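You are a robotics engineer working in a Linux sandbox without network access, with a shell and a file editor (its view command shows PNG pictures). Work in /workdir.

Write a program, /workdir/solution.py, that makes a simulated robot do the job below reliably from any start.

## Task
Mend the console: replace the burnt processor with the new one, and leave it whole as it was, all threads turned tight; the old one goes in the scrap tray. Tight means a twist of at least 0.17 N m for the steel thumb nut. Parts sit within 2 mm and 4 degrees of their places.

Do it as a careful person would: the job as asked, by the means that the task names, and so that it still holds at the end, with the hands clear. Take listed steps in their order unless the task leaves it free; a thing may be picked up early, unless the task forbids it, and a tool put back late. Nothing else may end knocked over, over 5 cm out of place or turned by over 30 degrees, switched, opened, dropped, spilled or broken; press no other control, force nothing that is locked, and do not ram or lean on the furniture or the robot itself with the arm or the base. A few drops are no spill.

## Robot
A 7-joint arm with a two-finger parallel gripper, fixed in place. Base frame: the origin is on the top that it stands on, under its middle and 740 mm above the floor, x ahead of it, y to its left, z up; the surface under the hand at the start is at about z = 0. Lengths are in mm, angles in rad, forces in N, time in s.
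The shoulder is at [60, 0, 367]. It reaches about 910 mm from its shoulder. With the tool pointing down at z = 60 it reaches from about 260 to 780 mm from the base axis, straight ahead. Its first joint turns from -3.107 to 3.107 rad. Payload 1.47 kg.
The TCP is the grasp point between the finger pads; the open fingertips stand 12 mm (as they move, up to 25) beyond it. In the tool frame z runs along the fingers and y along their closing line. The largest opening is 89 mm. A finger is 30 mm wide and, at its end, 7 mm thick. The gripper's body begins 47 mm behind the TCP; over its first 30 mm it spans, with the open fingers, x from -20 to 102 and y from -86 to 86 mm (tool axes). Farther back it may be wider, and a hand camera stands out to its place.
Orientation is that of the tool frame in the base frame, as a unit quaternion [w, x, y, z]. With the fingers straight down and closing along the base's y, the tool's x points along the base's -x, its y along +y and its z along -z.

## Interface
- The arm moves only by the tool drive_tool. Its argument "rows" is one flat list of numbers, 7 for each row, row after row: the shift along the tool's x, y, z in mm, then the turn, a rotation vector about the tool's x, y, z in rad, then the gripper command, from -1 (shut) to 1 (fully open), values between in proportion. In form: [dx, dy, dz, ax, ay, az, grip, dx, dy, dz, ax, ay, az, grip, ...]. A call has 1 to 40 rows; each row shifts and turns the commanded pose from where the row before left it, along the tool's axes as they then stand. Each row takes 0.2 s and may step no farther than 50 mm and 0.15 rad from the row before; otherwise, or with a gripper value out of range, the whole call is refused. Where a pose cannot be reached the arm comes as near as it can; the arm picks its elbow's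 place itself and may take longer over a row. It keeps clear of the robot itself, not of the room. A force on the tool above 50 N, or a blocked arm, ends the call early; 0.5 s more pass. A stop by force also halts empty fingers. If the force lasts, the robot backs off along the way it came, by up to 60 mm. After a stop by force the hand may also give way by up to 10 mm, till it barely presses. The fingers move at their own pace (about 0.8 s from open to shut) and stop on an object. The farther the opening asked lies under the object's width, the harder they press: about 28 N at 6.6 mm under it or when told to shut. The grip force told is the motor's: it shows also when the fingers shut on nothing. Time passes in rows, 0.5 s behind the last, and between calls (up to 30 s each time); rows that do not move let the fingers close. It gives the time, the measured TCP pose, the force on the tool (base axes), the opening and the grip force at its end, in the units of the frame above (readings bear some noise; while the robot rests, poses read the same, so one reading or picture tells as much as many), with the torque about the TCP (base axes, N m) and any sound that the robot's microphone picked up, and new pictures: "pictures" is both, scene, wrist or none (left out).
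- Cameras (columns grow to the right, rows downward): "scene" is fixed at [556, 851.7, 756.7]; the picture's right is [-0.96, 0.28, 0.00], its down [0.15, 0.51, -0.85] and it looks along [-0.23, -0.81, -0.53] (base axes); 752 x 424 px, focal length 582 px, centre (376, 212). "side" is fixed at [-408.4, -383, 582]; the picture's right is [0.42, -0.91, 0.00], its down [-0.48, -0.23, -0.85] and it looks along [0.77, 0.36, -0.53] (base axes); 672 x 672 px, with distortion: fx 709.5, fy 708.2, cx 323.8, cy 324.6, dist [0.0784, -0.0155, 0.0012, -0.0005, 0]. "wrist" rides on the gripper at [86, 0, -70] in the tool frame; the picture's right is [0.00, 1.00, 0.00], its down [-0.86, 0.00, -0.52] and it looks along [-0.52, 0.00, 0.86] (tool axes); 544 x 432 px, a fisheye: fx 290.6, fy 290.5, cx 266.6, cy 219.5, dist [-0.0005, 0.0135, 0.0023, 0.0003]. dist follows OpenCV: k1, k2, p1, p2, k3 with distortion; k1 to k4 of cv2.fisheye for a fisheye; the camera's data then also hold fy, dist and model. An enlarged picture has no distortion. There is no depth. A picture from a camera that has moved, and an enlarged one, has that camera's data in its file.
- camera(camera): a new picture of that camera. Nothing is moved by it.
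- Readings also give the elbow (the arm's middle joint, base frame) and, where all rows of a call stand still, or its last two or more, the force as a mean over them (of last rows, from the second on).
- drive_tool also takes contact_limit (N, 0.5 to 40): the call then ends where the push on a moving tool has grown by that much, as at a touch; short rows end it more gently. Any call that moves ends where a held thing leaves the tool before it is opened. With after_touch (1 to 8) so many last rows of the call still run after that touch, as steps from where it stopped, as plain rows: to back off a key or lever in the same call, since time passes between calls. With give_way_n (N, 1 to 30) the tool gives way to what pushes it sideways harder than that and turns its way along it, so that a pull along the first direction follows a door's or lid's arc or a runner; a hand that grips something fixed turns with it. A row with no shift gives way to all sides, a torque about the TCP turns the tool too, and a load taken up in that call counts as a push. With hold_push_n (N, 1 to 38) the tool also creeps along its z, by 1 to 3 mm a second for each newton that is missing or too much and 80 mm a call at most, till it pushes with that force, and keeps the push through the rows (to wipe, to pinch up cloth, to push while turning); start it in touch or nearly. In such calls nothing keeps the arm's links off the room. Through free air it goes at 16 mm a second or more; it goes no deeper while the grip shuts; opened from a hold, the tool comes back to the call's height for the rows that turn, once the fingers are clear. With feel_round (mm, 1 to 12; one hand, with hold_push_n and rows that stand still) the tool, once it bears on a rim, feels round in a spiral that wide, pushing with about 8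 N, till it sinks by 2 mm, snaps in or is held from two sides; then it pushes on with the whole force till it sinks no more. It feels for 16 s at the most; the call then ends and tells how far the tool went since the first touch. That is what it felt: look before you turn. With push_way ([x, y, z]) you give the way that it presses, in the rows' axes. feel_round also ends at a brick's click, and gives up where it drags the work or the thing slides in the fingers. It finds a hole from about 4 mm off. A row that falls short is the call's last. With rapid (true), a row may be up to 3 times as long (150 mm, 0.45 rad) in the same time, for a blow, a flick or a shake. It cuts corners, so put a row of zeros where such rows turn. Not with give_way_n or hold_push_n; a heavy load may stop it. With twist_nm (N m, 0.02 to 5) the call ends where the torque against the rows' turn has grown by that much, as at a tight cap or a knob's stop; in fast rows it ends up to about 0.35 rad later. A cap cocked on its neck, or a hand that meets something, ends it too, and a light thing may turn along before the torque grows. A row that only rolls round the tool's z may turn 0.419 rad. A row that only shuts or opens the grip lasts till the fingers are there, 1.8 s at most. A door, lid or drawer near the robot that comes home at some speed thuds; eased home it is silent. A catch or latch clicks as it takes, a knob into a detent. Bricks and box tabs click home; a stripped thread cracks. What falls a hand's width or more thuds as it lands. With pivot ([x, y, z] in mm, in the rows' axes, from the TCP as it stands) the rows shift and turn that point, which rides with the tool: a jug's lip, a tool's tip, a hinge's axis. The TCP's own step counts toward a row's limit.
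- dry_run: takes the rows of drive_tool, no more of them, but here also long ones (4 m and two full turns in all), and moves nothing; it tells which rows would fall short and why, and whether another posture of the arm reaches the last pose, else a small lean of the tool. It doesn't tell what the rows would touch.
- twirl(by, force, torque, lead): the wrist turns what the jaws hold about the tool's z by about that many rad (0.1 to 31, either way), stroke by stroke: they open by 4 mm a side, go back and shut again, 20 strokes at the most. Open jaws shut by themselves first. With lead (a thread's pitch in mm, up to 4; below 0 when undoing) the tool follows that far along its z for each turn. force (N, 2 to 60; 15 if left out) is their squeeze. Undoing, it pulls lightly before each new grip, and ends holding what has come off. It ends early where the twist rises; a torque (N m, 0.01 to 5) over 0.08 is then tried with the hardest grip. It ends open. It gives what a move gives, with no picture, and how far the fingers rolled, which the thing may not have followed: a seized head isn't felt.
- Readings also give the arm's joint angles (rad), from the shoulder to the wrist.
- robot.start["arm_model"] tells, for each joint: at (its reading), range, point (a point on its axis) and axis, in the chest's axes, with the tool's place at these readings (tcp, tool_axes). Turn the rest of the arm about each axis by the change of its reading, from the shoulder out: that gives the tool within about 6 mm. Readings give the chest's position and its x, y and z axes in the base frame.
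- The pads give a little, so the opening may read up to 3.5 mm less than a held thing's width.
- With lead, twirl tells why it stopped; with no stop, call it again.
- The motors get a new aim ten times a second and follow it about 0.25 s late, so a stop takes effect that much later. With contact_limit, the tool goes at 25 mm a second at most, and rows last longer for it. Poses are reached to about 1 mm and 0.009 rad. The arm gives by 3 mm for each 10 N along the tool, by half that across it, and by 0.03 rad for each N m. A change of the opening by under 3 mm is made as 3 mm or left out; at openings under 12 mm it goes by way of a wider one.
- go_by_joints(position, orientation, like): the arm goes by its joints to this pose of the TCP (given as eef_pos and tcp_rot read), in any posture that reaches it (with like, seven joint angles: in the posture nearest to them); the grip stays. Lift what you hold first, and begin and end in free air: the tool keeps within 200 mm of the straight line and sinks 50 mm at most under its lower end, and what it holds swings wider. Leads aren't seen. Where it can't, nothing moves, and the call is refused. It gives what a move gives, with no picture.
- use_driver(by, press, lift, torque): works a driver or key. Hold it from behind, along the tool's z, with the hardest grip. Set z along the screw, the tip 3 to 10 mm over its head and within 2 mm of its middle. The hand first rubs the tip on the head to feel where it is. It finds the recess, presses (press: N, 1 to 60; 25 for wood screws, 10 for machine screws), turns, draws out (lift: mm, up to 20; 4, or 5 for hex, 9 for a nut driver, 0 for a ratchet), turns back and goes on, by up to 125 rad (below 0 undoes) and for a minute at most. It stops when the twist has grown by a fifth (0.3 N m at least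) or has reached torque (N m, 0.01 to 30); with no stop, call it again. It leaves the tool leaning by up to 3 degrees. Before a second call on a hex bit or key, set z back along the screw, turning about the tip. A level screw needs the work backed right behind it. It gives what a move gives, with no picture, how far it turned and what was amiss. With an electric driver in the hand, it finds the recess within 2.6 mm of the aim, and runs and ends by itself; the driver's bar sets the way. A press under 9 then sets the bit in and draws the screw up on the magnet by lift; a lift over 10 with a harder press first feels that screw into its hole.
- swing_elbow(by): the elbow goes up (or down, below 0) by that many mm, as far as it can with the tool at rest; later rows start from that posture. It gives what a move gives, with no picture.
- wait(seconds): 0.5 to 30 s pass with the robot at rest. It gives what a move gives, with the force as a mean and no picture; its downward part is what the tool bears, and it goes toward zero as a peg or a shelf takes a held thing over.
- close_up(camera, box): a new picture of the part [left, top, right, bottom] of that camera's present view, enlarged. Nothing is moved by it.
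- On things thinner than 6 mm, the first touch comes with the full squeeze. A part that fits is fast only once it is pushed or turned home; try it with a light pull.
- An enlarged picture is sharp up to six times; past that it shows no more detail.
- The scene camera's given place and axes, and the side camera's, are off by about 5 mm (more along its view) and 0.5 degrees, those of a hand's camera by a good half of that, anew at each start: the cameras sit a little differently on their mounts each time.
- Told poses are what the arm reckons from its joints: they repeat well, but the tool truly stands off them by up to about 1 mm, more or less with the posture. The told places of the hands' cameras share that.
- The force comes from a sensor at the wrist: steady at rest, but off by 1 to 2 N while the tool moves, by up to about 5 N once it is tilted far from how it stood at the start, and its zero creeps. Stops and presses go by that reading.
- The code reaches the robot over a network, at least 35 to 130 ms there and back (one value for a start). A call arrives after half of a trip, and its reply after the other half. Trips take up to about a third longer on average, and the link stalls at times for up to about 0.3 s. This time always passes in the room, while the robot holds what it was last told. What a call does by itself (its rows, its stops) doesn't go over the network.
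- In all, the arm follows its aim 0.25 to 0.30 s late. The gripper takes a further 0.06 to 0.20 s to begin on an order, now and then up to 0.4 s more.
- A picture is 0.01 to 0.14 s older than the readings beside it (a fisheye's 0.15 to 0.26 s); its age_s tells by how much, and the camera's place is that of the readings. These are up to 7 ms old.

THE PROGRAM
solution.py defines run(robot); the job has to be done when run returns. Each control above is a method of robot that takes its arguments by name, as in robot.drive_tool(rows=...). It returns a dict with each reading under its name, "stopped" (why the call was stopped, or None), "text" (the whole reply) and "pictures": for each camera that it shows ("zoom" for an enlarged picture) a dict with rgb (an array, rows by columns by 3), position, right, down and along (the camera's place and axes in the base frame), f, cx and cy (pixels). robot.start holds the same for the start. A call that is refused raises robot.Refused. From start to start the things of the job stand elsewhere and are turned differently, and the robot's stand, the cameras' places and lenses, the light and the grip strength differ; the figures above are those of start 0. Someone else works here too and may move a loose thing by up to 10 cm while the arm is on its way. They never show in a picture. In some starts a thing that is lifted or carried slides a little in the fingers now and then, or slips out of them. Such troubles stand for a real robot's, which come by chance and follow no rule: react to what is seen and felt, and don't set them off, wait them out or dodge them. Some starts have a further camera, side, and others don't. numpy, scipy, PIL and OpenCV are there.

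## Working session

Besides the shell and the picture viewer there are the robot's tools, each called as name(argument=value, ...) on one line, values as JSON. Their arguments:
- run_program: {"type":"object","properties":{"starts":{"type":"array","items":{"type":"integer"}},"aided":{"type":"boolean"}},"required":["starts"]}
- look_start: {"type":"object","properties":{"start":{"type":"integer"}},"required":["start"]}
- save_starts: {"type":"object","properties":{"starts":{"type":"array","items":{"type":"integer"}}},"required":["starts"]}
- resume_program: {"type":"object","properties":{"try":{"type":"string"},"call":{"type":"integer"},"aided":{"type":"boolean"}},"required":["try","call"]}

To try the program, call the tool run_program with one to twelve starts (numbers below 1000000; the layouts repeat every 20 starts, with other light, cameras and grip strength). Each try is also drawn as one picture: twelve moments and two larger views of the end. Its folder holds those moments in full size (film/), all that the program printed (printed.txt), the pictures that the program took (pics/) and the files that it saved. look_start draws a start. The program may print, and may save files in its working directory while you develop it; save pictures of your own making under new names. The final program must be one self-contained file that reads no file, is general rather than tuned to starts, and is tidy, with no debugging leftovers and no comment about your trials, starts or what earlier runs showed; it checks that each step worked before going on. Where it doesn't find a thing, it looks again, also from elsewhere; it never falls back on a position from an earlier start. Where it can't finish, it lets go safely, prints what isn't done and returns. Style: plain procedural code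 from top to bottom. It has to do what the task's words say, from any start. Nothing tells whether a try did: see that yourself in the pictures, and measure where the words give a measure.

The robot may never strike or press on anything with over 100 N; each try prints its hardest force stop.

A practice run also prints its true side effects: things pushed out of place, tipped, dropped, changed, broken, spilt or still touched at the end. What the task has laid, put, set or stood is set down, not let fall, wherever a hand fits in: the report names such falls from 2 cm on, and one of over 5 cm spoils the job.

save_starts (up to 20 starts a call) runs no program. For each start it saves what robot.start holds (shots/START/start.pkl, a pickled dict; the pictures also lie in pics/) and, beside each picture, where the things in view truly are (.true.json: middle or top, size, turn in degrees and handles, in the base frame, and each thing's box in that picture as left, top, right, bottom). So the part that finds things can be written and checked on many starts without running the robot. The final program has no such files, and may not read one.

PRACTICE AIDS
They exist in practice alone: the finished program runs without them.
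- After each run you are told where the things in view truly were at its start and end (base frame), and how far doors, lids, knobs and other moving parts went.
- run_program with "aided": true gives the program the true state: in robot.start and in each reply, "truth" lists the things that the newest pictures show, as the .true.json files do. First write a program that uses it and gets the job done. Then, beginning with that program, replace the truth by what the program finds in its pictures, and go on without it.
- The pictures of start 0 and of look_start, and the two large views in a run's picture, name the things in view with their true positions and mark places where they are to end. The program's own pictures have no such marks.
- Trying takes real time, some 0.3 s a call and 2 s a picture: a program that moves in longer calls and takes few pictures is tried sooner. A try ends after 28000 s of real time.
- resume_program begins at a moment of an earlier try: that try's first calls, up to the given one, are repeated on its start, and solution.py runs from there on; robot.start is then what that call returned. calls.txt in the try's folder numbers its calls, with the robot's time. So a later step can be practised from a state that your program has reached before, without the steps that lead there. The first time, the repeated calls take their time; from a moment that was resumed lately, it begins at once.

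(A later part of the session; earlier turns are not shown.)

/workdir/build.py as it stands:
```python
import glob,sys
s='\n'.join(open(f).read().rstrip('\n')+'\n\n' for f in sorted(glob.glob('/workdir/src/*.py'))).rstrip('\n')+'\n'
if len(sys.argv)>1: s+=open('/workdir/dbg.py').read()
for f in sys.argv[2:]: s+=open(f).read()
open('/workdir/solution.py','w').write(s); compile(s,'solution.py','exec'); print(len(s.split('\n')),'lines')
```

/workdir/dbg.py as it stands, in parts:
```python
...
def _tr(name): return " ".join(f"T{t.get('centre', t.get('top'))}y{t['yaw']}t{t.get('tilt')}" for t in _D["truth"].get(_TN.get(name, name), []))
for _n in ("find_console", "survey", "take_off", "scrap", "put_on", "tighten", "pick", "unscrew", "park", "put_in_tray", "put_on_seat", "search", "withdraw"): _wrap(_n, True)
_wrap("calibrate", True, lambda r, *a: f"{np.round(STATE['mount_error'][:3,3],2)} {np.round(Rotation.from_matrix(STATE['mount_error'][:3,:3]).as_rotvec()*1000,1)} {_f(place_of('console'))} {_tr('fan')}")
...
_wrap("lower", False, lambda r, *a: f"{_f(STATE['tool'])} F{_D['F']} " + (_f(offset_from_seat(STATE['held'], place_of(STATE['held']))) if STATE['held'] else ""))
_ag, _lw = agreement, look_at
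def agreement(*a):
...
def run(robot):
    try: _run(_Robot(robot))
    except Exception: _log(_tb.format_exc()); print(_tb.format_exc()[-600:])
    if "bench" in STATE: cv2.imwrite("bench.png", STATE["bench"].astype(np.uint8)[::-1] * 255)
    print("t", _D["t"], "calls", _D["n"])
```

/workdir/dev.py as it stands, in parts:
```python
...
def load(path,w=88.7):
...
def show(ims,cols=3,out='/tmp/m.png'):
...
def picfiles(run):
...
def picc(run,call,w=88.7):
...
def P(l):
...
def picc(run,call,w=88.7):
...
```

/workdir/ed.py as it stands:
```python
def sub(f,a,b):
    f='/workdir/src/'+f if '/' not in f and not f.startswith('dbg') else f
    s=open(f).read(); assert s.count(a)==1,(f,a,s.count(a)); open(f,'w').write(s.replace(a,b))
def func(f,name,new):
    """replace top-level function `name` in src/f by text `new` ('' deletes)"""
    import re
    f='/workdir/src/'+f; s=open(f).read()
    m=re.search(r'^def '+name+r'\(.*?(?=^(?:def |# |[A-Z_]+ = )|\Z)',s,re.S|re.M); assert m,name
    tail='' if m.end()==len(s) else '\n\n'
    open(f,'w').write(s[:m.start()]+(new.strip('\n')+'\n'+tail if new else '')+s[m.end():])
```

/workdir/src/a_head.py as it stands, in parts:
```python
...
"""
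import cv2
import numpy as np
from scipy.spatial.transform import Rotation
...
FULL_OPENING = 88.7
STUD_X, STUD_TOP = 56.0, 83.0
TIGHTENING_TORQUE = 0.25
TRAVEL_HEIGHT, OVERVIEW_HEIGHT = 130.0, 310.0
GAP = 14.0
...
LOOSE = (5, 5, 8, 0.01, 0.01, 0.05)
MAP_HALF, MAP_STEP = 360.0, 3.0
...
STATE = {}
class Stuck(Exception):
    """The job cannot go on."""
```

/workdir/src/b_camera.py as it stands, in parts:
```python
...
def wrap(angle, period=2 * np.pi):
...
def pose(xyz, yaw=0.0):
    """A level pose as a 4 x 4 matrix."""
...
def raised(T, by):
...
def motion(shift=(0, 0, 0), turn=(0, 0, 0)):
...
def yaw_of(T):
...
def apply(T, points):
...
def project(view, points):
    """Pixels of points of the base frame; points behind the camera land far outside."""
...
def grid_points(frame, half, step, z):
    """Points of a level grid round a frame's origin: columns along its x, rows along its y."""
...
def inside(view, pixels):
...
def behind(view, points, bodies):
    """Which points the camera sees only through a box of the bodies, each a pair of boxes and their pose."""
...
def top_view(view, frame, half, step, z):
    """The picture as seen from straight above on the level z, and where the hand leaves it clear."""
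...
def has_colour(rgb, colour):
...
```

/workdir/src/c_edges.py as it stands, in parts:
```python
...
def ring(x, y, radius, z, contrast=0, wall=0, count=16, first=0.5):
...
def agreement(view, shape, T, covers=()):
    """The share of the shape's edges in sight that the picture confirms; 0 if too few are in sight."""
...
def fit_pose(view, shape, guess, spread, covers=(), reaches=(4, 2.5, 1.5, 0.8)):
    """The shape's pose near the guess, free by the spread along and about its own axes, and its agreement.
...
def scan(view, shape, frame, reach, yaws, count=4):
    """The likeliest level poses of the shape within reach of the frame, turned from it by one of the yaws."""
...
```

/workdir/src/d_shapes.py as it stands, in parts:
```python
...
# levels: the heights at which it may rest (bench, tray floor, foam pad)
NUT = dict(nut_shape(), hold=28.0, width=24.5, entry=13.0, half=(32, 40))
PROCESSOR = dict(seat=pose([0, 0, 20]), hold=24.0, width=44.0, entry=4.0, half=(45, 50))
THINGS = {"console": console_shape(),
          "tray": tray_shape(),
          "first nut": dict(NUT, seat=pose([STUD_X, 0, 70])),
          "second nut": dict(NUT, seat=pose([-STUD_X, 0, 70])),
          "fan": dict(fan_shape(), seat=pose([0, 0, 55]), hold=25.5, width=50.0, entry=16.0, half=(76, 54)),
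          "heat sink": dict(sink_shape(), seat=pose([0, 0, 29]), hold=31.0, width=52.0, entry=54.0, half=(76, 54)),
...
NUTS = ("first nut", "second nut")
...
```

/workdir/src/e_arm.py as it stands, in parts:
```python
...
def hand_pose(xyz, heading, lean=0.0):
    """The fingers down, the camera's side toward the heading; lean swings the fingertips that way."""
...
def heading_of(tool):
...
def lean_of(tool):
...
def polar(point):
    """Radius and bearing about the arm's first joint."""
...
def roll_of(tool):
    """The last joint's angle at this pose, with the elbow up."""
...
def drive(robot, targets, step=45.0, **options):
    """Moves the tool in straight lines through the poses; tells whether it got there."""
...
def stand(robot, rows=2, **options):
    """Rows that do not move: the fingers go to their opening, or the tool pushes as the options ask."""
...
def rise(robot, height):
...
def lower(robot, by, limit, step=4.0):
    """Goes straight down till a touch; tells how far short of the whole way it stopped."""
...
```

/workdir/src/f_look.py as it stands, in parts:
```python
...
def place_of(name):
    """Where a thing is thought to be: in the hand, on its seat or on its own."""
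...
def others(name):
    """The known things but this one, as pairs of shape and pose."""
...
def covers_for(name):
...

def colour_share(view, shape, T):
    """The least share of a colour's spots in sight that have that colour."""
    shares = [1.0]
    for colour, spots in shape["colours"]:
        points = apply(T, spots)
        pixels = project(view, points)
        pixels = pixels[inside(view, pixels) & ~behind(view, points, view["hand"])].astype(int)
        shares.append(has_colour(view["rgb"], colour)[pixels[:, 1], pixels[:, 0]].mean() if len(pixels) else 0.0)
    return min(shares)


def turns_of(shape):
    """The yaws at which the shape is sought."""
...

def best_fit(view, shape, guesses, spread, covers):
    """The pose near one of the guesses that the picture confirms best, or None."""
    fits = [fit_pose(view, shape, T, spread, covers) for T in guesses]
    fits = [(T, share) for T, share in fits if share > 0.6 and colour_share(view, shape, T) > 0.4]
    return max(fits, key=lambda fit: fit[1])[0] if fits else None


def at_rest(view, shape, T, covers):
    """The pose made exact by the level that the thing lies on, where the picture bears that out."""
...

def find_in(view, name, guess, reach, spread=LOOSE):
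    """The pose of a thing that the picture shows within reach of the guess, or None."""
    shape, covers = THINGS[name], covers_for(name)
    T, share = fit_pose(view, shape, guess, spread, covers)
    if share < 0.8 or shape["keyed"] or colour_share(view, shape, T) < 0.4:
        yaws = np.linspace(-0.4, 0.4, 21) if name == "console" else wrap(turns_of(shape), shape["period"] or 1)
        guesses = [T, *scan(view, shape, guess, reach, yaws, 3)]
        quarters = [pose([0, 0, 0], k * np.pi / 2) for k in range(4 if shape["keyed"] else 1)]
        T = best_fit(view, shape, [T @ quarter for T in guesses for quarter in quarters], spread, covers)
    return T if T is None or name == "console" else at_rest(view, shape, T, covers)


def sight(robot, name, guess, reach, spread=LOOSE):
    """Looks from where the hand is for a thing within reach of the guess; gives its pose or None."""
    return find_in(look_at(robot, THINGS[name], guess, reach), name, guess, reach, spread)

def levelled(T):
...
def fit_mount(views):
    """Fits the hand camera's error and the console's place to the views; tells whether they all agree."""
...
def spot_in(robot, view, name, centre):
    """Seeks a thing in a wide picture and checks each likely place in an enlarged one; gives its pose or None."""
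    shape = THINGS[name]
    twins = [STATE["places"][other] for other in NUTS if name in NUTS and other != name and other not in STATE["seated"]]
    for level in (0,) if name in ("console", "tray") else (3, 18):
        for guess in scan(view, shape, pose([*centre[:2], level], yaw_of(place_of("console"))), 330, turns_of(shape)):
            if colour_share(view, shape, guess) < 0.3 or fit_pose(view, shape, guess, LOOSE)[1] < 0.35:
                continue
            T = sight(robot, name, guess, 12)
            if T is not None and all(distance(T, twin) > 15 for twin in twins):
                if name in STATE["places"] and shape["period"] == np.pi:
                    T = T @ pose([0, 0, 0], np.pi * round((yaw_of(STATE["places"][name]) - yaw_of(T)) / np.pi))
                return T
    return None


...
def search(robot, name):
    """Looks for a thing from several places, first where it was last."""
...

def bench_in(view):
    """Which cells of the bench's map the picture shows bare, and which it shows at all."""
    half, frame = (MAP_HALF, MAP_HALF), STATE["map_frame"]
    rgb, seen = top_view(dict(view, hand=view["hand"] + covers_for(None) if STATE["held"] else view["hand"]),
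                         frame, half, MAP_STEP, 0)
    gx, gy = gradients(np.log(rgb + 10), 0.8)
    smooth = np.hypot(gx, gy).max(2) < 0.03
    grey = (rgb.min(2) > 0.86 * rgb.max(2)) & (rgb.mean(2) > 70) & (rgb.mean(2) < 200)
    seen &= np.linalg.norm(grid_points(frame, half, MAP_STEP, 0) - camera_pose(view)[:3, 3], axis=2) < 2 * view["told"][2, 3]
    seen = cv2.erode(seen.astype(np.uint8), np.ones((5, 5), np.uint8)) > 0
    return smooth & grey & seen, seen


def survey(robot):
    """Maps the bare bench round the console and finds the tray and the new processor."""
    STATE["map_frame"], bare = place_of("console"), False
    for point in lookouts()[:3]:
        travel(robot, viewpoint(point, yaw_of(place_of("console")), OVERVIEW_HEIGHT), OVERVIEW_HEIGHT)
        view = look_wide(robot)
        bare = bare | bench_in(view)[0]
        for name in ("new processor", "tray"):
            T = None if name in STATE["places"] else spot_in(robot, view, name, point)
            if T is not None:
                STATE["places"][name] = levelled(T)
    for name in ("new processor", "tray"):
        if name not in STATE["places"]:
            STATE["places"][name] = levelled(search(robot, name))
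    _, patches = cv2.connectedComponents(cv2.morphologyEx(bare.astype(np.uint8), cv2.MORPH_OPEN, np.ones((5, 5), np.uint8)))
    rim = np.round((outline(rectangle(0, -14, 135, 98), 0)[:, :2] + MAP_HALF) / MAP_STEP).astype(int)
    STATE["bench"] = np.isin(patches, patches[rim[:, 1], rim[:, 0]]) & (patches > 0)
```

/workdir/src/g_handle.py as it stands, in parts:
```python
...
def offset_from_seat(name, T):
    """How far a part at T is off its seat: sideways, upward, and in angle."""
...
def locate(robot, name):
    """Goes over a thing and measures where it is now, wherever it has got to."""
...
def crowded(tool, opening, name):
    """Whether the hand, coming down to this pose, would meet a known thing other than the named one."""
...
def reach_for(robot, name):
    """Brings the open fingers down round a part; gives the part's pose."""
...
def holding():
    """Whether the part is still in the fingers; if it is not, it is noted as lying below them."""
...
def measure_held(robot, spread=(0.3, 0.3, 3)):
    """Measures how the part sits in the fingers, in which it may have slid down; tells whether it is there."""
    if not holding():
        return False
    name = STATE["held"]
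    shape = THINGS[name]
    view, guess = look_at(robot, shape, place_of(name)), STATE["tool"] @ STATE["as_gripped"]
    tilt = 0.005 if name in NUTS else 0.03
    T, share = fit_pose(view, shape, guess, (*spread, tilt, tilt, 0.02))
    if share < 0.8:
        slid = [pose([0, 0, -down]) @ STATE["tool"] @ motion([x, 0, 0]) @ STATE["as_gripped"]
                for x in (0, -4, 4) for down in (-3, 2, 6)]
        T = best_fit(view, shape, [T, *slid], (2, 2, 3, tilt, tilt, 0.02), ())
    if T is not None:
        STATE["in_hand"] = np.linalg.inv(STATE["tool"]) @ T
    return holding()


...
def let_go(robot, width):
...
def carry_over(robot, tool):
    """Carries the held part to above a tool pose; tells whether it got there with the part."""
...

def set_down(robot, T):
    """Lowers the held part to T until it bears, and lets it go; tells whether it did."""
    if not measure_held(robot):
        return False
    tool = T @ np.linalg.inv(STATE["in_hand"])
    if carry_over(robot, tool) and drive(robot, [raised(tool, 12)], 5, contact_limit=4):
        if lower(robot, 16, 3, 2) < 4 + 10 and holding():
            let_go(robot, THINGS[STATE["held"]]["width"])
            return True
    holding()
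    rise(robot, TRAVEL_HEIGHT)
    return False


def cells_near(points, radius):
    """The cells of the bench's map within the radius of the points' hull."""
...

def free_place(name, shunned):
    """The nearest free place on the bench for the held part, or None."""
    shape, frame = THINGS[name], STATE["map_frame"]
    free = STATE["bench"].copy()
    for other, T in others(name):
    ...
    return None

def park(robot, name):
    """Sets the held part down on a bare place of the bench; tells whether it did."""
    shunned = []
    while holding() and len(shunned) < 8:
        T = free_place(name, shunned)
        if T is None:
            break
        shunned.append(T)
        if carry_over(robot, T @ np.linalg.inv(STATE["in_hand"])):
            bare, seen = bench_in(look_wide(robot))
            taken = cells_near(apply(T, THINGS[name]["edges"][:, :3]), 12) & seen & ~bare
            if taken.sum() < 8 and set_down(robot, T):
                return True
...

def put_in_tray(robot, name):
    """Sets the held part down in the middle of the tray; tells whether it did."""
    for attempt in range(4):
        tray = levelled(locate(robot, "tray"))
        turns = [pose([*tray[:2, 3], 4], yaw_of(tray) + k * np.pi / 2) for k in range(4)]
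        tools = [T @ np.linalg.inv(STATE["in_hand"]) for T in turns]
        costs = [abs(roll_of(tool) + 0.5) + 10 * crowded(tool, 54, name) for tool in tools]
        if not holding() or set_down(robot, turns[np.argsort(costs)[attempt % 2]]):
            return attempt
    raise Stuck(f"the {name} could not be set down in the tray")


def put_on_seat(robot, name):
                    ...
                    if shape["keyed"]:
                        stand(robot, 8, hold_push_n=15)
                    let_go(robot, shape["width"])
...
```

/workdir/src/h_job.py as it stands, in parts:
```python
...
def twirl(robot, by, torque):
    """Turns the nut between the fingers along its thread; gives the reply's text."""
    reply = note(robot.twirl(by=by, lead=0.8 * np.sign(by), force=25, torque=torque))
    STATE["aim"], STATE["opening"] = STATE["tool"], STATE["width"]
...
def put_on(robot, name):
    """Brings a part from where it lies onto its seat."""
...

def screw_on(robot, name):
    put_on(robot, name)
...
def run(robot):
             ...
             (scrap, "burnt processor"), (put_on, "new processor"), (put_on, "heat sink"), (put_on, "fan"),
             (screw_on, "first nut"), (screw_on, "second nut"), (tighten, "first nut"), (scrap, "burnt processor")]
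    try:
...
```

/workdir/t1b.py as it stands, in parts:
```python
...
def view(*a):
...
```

```bash
cd /workdir && python3 - <<'E'
exec(open('/workdir/ed.py').read())
func('f_look.py','colour_share','''
def coloured_right(view, shape, T):
    """Whether a small thing, whose edges alone could deceive, shows its colour at T."""
    if shape["radius"] > 50:
        return True
    colour, spots = shape["colours"][0]
    points = apply(T, spots)
    pixels = project(view, points)
    pixels = pixels[inside(view, pixels) & ~behind(view, points, view["hand"])].astype(int)
    return len(pixels) > 0 and has_colour(view["rgb"], colour)[pixels[:, 1], pixels[:, 0]].mean() > 0.3
''')
func('f_look.py','best_fit','''
def best_fit(view, shape, guesses, spread, covers, least=0.6):
    """The pose near one of the guesses that the picture confirms best, or None."""
    fits = [fit_pose(view, shape, T, spread, covers) for T in guesses]
    fits = [(T, share) for T, share in fits if share > least and coloured_right(view, shape, T)]
    return max(fits, key=lambda fit: fit[1])[0] if fits else None
''')
func('f_look.py','find_in','''
def find_in(view, name, guess, reach, spread=LOOSE):
    """The pose of a thing that the picture shows within reach of the guess, or None."""
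    shape, covers = THINGS[name], covers_for(name)
    T = None if shape["keyed"] else best_fit(view, shape, [guess], spread, covers, 0.8)
    if T is None:
        yaws = np.linspace(-0.4, 0.4, 41) if name == "console" else wrap(turns_of(shape), shape["period"] or 1)
        guesses = [guess, *scan(view, shape, guess, reach, yaws, 3)]
        if shape["keyed"]:
            guesses = [T @ pose([0, 0, 0], k * np.pi / 2) for T in guesses for k in range(4)]
        else:
            guesses += [guess @ pose([x, y, 0]) for x, y in ring(0, 0, 6, 0, count=8)[:, :2]]
        T = best_fit(view, shape, guesses, spread, covers)
    return T if T is None or name == "console" else at_rest(view, shape, T, covers)
''')
sub('f_look.py','if colour_share(view, shape, guess) < 0.3 or','if not coloured_right(view, shape, guess) or')
E
cat > /tmp/a.py <<'E'
exec(open('/workdir/dev.py').read())
for r in sorted(x.split('/')[-1] for x in glob.glob('/workdir/runs/0[01][890]_*')):
    m=picfiles(r)
    L=open(f'runs/{r}/log.txt').read().split('\n'); l=[x for x in L if '< find_console' in x][0]; n0=int(l.split()[0]); console=P(l)
    views=[picc(r,c) for c in [c for c in m if c>n0][:4]]
    STATE.update(places={'console':console},seated={"fan", "heat sink", "burnt processor", *NUTS},held=None,mount_error=np.eye(4))
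    STATE["places"].update({name: place_of(name) for name in STATE["seated"]})
    t=time.time(); ok=fit_mount(views); C=place_of('console'); E=STATE['mount_error']
    print(r,ok,np.round(E[:3,3],1),np.round(Rotation.from_matrix(E[:3,:3]).as_rotvec()*1000),[round(float(agreement(v,THINGS['console'],C,covers_for('console'))),2) for v in views],round(time.time()-t,1))
E
python3 /tmp/a.py
```

```text
008_start0 True [-1.4 -2.4 -1.3] [-1.  2. -1.] [0.87, 0.85, 0.93, 0.91] 1.1
008_start18 True [ 1.5  4.6 -0.2] [-0. -6.  2.] [0.9, 0.85, 0.91, 0.91] 2.5
008_start5 True [ 0.3 -0.5  2.2] [-2.  3.  1.] [0.87, 0.85, 0.93, 0.91] 0.9
008_start6 True [ 0.1 -0.9 -1. ] [-5.  6. -1.] [0.87, 0.86, 0.93, 0.89] 1.0
008_start8 True [ 1.  -1.4 -4. ] [ 0. -7.  0.] [0.92, 0.91, 0.87, 0.92] 3.5
008_start9 True [3.4 0.2 1.6] [-3. -5. -4.] [0.85, 0.87, 0.89, 0.89] 1.2
009_start0 True [-1.2 -2.2 -1.2] [-0.  1.  0.] [0.86, 0.86, 0.93, 0.92] 1.2
009_start18 True [ 0.3  4.5 -0.3] [ 0. -0. -5.] [0.9, 0.84, 0.9, 0.91] 1.9
009_start6 True [ 0.2 -0.9 -0.9] [-5.  5.  3.] [0.86, 0.85, 0.94, 0.89] 0.9
009_start8 True [ 0.4 -1.4 -4.2] [ 0. -3. -8.] [0.92, 0.81, 0.93, 0.91] 3.8
010_start20 True [ 2.2  1.6 -4.4] [-3. -0. -0.] [0.87, 0.91, 0.95, 0.92] 1.0
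010_start21 True [-2.5  5.7 -4.7] [ 6. -2.  2.] [0.83, 0.86, 0.89, 0.9] 3.8
010_start22 True [ 1.4  1.4 -1.1] [-3.  0. -1.] [0.86, 0.86, 0.9, 0.88] 1.1
010_start23 True [3.2 0.2 1.5] [ 3. -0. -0.] [0.87, 0.9, 0.91, 0.91] 2.5
010_start24 True [-0.9 -1.1 -3. ] [-5. -2. -0.] [0.84, 0.85, 0.93, 0.86] 1.1
010_start25 True [-0.6  0.1  8. ] [-0.  1. -1.] [0.9, 0.89, 0.86, 0.9] 1.3
010_start26 True [-0.5  0.9  3.4] [-4. -3.  2.] [0.83, 0.84, 0.92, 0.84] 2.5
010_start27 True [2.8 1.2 0.8] [ 2.  2. -0.] [0.85, 0.86, 0.9, 0.87] 2.7
010_start28 True [ 0.7 -0.2 -3.6] [ 3. -2.  3.] [0.91, 0.76, 0.84, 0.92] 2.6
010_start29 True [ 2.4  0.4 -2.5] [-7.  1. -1.] [0.85, 0.87, 0.93, 0.89] 2.6
```

```bash
cd /workdir && python3 - <<'E'
exec(open('/workdir/ed.py').read())
func('g_handle.py','free_place','''
def bare_spots(name, margin):
    """The points of the bench's map, in its frame, with room for a part and the fingers; the nearest first."""
    free = STATE["bench"].copy()
    for other, T in others(STATE["held"]):
        free &= ~cells_near(apply(T, other["edges"][:, :3]), 6)
    room = np.ones([2 * int((half + margin) / MAP_STEP) + 1 for half in THINGS[name]["half"][::-1]], np.uint8)
    free = cv2.erode(free.astype(np.uint8), room, borderValue=0)
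    spots = grid_points(np.eye(4), (MAP_HALF, MAP_HALF), MAP_STEP, 0)[::2, ::2][free[::2, ::2] > 0]
    radius = polar(apply(STATE["map_frame"], spots).T)[0]
    spots = spots[(radius > 260 + 300 * lean_of(STATE["aim"])) & (radius < 670)]
    return spots[np.argsort(np.linalg.norm(spots, axis=1))]


def leaves_room(name, spot, large_spots):
    """Whether the large parts that are still to come off find places with this part at the spot."""
    waiting, half = len(STATE["seated"] & {"fan", "heat sink"}), np.array(THINGS["fan"]["half"])
    rest = large_spots[(np.abs(large_spots - spot)[:, :2] > half + THINGS[name]["half"] + 10).any(1), :2]
    return waiting == 0 or len(rest) > 0 and (waiting == 1 or (np.ptp(rest, axis=0) > 2 * half + 10).any())


def free_place(name):
    """The nearest place on the bench for the held part, a roomy one if there is one; or None."""
    shape, frame = THINGS[name], STATE["map_frame"]
    for margin, thrifty in ((14, True), (7, True), (0, True), (0, False)):
        large_spots = bare_spots("fan", margin)
        for spot in bare_spots(name, margin):
            if thrifty and not leaves_room(name, spot, large_spots):
                continue
            turns = [frame @ pose(spot, turn) for turn in np.arange(0, 2 * np.pi - 0.01, shape["period"] or np.pi / 12)]
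            tools = [T @ np.linalg.inv(STATE["in_hand"]) for T in turns]
            for T, tool in sorted(zip(turns, tools), key=lambda pair: abs(wrap(heading_of(pair[1]) - yaw_of(frame)))):
                if name == "new processor" and abs(roll_of(hand_pose(T[:3, 3], yaw_of(T)))) > 2.2:
                    continue
                if abs(roll_of(tool)) < 2.4 and not crowded(tool, shape["width"] + 2 * GAP, name):
                    return T
    return None
''')
func('g_handle.py','park','''
def park(robot, name):
    """Sets the held part down on a bare place of the bench, unless it slips out on the way."""
    for _ in range(8):
        T = free_place(name)
        if T is None:
            break
        if set_down(robot, T) or not holding():
            return
        STATE["bench"] &= ~cells_near(T[None, :3, 3], 20)
    raise Stuck(f"there was no free place for the {name}")
''')
func('g_handle.py','set_down','''
def set_down(robot, T):
    """Lowers the held part to T until it bears, and lets it go unless it bears on something higher; tells whether it did."""
    name = STATE["held"]
    if carry_over(robot, T @ np.linalg.inv(STATE["in_hand"])) and measure_held(robot):
        if drive(robot, [raised(T @ np.linalg.inv(STATE["in_hand"]), 12)], 5, contact_limit=4):
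            if lower(robot, 18, 3, 2) > 9:
                measure_held(robot)
            if holding() and place_of(name)[2, 3] < T[2, 3] + 4:
                let_go(robot, THINGS[name]["width"])
                return True
    holding()
    rise(robot, TRAVEL_HEIGHT)
    return False
''')
sub('g_handle.py','''    T, share = fit_pose(view, shape, guess, (*spread, tilt, tilt, 0.02))
''','''    T, share = fit_pose(view, shape, guess, (*spread, tilt, tilt, 0.02), covers_for(name))
''')
sub('g_handle.py','(2, 2, 3, tilt, tilt, 0.02), ())','(2, 2, 3, tilt, tilt, 0.02), covers_for(name))')
sub('g_handle.py','stand(robot, 8, hold_push_n=15)','lower(robot, 6, 12, 1)')
func('g_handle.py','put_in_tray','''
def put_in_tray(robot, name):
    """Sets the held part down in the middle of the tray, unless it slips out on the way."""
    for attempt in range(4):
        tray = levelled(locate(robot, "tray"))
        turns = [pose([*tray[:2, 3], 4], yaw_of(tray) + k * np.pi / 2) for k in range(4)]
        tools = [T @ np.linalg.inv(STATE["in_hand"]) for T in turns]
        costs = [abs(roll_of(tool) + 0.5) + 10 * crowded(tool, 54, name) for tool in tools]
        if not holding() or set_down(robot, turns[np.argsort(costs)[attempt % 2]]):
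            return
    raise Stuck(f"the {name} could not be set down in the tray")
''')
sub('f_look.py','''    rgb, seen = top_view(dict(view, hand=view["hand"] + covers_for(None) if STATE["held"] else view["hand"]),
                         frame, half, MAP_STEP, 0)
''','''    rgb, seen = top_view(view, frame, half, MAP_STEP, 0)
''')
sub('f_look.py','''"""Which cells of the bench's map the picture shows bare, and which it shows at all."""''','''"""Which cells of the bench's map the picture shows bare."""''')
sub('f_look.py','''    seen = cv2.erode(seen.astype(np.uint8), np.ones((5, 5), np.uint8)) > 0
    return smooth & grey & seen, seen''','''    return smooth & grey & (cv2.erode(seen.astype(np.uint8), np.ones((5, 5), np.uint8)) > 0)''')
sub('f_look.py','bench_in(view)[0]','bench_in(view)')
func('h_job.py','tighten','''
def grip_seated_nut(robot, name):
    """Brings the open fingers round a nut on its stud, putting it back there if need be; gives its height over its seat."""
    T = reach_for(robot, name)
    if name not in STATE["seated"]:
        let_go(robot, THINGS[name]["width"])
        put_on(robot, name)
        T = reach_for(robot, name)
    return offset_from_seat(name, T)[1]


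def run_down(robot, name):
    """Turns a nut down until it is just over the fan, so that the fan stays level while the other is tightened."""
    for _ in range(8):
        over = grip_seated_nut(robot, name)
        if over < 0.8:
            return
        twirl(robot, min((over - 0.4) * 2 * np.pi / PITCH, 31), 0.05)
    raise Stuck(f"the {name} did not run down its thread")


def tighten(robot, name):
    """Turns a nut down until it is tight on the fan."""
    for _ in range(10):
        grip_seated_nut(robot, name)
        text = twirl(robot, 31, TIGHTENING_TORQUE)
        slipped_at = re.search(r"at about ([\\d.]+) N m", text)
        if "rose to the torque" in text or slipped_at and float(slipped_at[1]) > LEAST_TORQUE:
            if offset_from_seat(name, locate(robot, name))[1] < 1.5:
                return
    raise Stuck(f"the {name} did not get tight")
''')
func('h_job.py','screw_on','')
sub('h_job.py','''             (screw_on, "first nut"), (screw_on, "second nut"), (tighten, "first nut"), (scrap, "burnt processor")]''',
'''             (put_on, "first nut"), (run_down, "first nut"), (put_on, "second nut"), (tighten, "second nut"),
             (tighten, "first nut"), (tighten, "second nut"), (scrap, "burnt processor")]''')
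sub('h_job.py','lead=0.8 * np.sign(by)','lead=PITCH * np.sign(by)')
sub('a_head.py','''STUD_X, STUD_TOP = 56.0, 83.0
TIGHTENING_TORQUE = 0.25''','''STUD_X, STUD_TOP, PITCH = 56.0, 83.0, 0.8
TIGHTENING_TORQUE, LEAST_TORQUE = 0.25, 0.21''')
sub('a_head.py','import cv2\n','import re\n\nimport cv2\n')
sub('dbg.py','"tighten", "pick"','"tighten", "run_down", "pick"')
sub('dbg.py','''    if "bench" in STATE:''','''    import pickle; pickle.dump({k: v for k, v in STATE.items() if k != "lens"}, open("end.pkl", "wb"))
    if "bench" in STATE:''')
E
cat > plan_test.py <<'E'
exec(open('/workdir/dev.py').read())
ims=[]
for f in sorted(glob.glob(f'/workdir/runs/{sys.argv[1]}*/state.pkl')):
    STATE.update(pickle.load(open(f,'rb'))); F=STATE['map_frame']; out=[]
    im=np.dstack([STATE['bench']*200]*3).astype(np.uint8)
    r=polar(grid_points(F,(MAP_HALF,MAP_HALF),MAP_STEP,0).transpose(2,0,1))[0]; im[(r<260)|(r>670)]//=2
    for name in (*NUTS,'fan','heat sink'):
        STATE['seated'].discard(name); STATE['held']=name
        STATE['in_hand']=motion([0,0,THINGS[name]['hold']],[np.pi,0,0]); STATE['aim']=STATE['tool']=hand_pose([*F[:2,3],130],yaw_of(F))
        t=time.time(); T=free_place(name); STATE['held']=None
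        if T is None: out.append(None); continue
        STATE['places'][name]=T; out.append((np.round((np.linalg.inv(F)@T)[:2,3]).astype(int).tolist(),round(time.time()-t,1)))
        im[cells_near(apply(T,THINGS[name]['edges'][:,:3]),1)]=(255,0,0)
    print(f.split('/')[-2],out); ims.append(im[::-1])
show(ims,5)
E
python3 plan_test.py 010
```

```text
010_start20 [([126, 126], 0.1), ([162, 192], 0.1), ([216, 0], 0.0), ([186, 282], 0.0)]
010_start21 [([0, 138], 0.0), ([-66, 138], 0.0), ([0, 228], 0.0), ([168, 216], 0.0)]
010_start22 [([0, 138], 0.0), ([-66, 138], 0.0), ([0, 228], 0.0), ([-228, 6], 0.0)]
010_start24 [([0, 138], 0.0), ([66, 144], 0.0), ([-114, 156], 0.0), ([48, 234], 0.0)]
010_start25 [([180, 0], 0.0), ([246, 0], 0.0), ([-246, -78], 0.0), ([168, 216], 0.0)]
010_start26 [([0, 138], 0.0), ([-66, 138], 0.0), ([0, 228], 0.0), ([-174, 216], 0.0)]
010_start28 [([-234, -108], 0.0), ([264, 36], 0.0), ([216, -48], 0.0), ([222, 210], 0.0)]
010_start29 [([0, 138], 0.0), ([-66, 138], 0.0), ([0, 228], 0.0), ([-222, -66], 0.0)]
```

View /tmp/m.png

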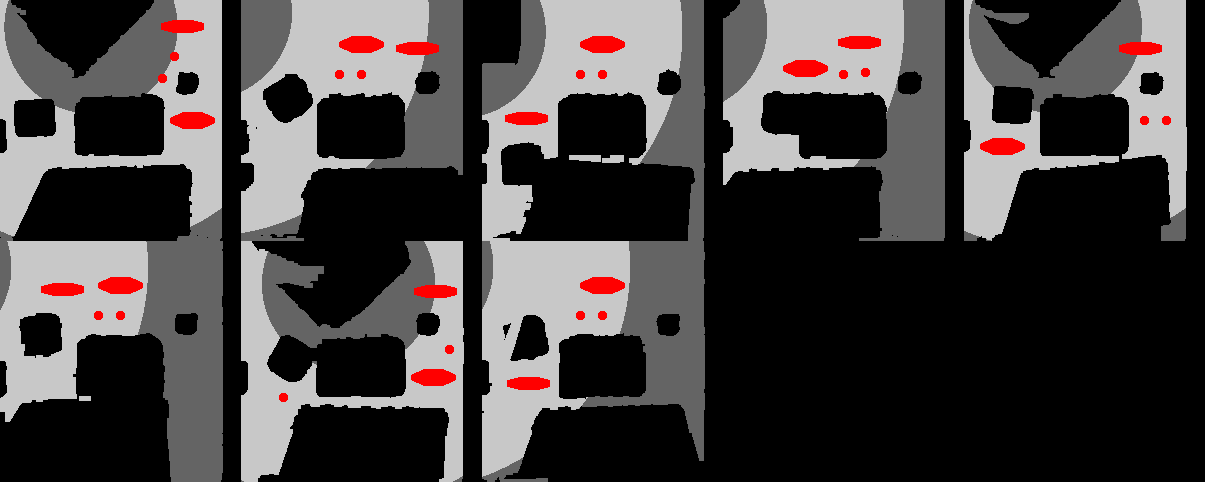

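```bash
cd /workdir && python3 - <<'E'
exec(open('/workdir/ed.py').read())
func('g_handle.py','bare_spots','''
def shrunk(cells, half):
    """The cells round which a rectangle of these half sizes fits among the given cells."""
    room = np.ones([2 * int(size / MAP_STEP) + 1 for size in half[::-1]], np.uint8)
    return cv2.erode(cells.astype(np.uint8), room, borderValue=0) > 0


def bare_spots(name, margin):
    """The points of the bench's map, in its frame, with room for a part and the hand; the nearest first."""
    free = STATE["bench"].copy()
    for other, T in others(STATE["held"]):
        free &= ~cells_near(apply(T, other["edges"][:, :3]), 6)
    free = shrunk(free, np.add(THINGS[name]["half"], margin)) & shrunk(STATE["low"], (50 + margin, 85 + margin))
    spots = grid_points(np.eye(4), (MAP_HALF, MAP_HALF), MAP_STEP, 0)[::2, ::2][free[::2, ::2]]
    radius = polar(apply(STATE["map_frame"], spots).T)[0]
    spots = spots[(radius > 250 + 300 * lean_of(STATE["aim"])) & (radius < 670)]
    return spots[np.argsort(np.linalg.norm(spots, axis=1))]
''')
s=open('/workdir/src/g_handle.py').read()
import re
m=re.search(r'def cells_near.*?\n\n\n',s,re.S); cn=m.group(0)
func('g_handle.py','cells_near','')
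sub('f_look.py','def survey(robot):',cn+'def survey(robot):')
sub('f_look.py','''"""Maps the bare bench round the console and finds the tray and the new processor."""''','''"""Finds the tray and the new processor, and maps where the bench is bare and where nothing tall can stand."""''')
sub('f_look.py','''(patches > 0)
''','''(patches > 0)
    known = [cells_near(apply(T, shape["edges"][:, :3]), 45) for shape, T in others(None)]
    STATE["low"] = np.any([STATE["bench"], *known], 0)
''')
sub('/workdir/plan_test.py',"out=[]\n","out=[]\n    STATE['low']=np.any([STATE['bench'],*[cells_near(apply(T, shape['edges'][:, :3]), 45) for shape, T in others(None)]],0)\n")
E
python3 plan_test.py 010
```

```text
010_start20 [([114, 126], 0.0), ([-276, 114], 0.0), ([216, 0], 0.0), ([156, 216], 0.0)]
010_start21 [([0, 138], 0.0), ([-66, 138], 0.0), ([0, 228], 0.0), ([168, 216], 0.0)]
010_start22 [([0, 138], 0.0), ([-66, 138], 0.0), ([0, 228], 0.0), ([-228, 6], 0.0)]
010_start24 [([0, 138], 0.0), ([-66, 144], 0.0), ([36, 228], 0.0), ([-180, 156], 0.0)]
010_start25 [([114, 126], 0.0), ([174, 0], 0.0), ([156, 210], 0.0), ([-252, -72], 0.0)]
010_start26 [([0, 138], 0.0), ([-66, 138], 0.0), ([0, 228], 0.0), ([-174, 216], 0.0)]
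010_start28 [([-270, -102], 0.0), ([-288, 108], 0.0), ([216, 0], 0.0), ([216, 210], 0.0)]
010_start29 [([0, 138], 0.0), ([-66, 138], 0.0), ([0, 228], 0.0), ([-180, 210], 0.0)]
```

View /tmp/m.png

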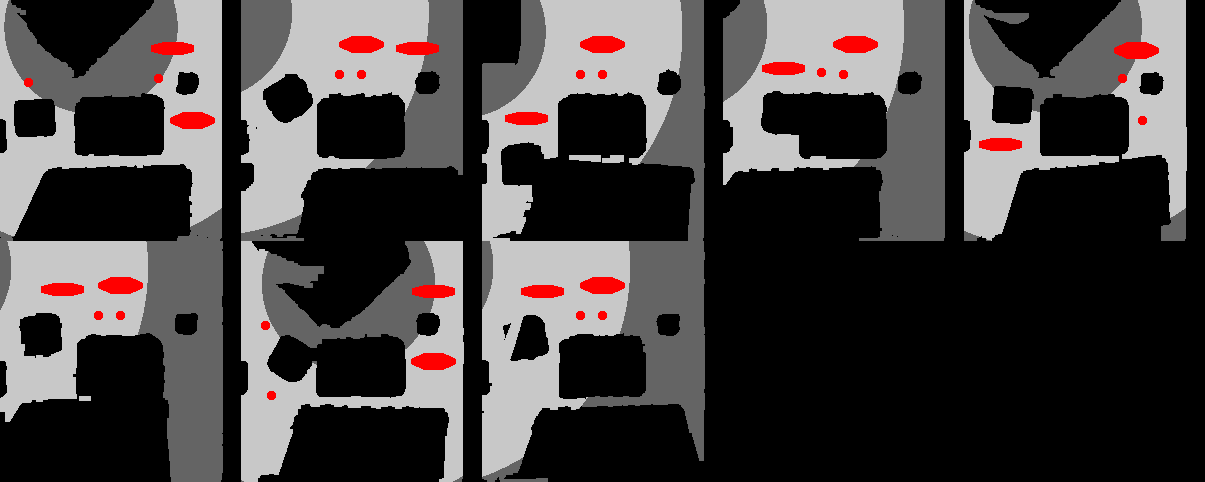

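```bash
cd /workdir && sed -i 's/entry=13.0, half=(32, 40)/entry=13.0, half=(22, 32)/; s/entry=4.0, half=(45, 50)/entry=4.0, half=(36, 42)/; s/half=(76, 54)/half=(70, 46)/' src/d_shapes.py && sed -i 's/TRAVEL_HEIGHT, OVERVIEW_HEIGHT = 130.0/TRAVEL_HEIGHT, OVERVIEW_HEIGHT = 140.0/' src/a_head.py && python3 plan_test.py 010 && python3 - <<'E'
exec(open('/workdir/ed.py').read())
sub('dbg.py','_ag, _lw =','''_sv = survey
def survey(robot):
    import pickle
    _sv(robot); pickle.dump({k: v for k, v in STATE.items() if k != "lens"}, open("state.pkl", "wb"))
_ag, _lw =''')
E
python3 build.py debug
```

```text
010_start20 [([114, 126], 0.0), ([-294, 114], 0.0), ([216, -30], 0.0), ([156, 210], 0.0)]
010_start21 [([0, 132], 0.0), ([-60, 132], 0.0), ([0, 216], 0.0), ([-222, -72], 0.0)]
010_start22 [([0, 126], 0.0), ([60, 132], 0.0), ([-108, 144], 0.0), ([48, 216], 0.0)]
010_start24 [([0, 132], 0.0), ([-60, 132], 0.0), ([0, 216], 0.0), ([-168, 150], 0.0)]
010_start25 [([108, 120], 0.0), ([162, 0], 0.0), ([150, 198], 0.0), ([-246, -66], 0.0)]
010_start26 [([0, 126], 0.0), ([-60, 132], 0.0), ([36, 210], 0.0), ([-126, 216], 0.0)]
010_start28 [([-264, -96], 0.1), ([-276, 102], 0.1), ([210, 0], 0.0), ([216, 210], 0.0)]
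010_start29 [([0, 132], 0.0), ([60, 132], 0.0), ([0, 216], 0.0), ([-162, 204], 0.0)]
1352 lines
```

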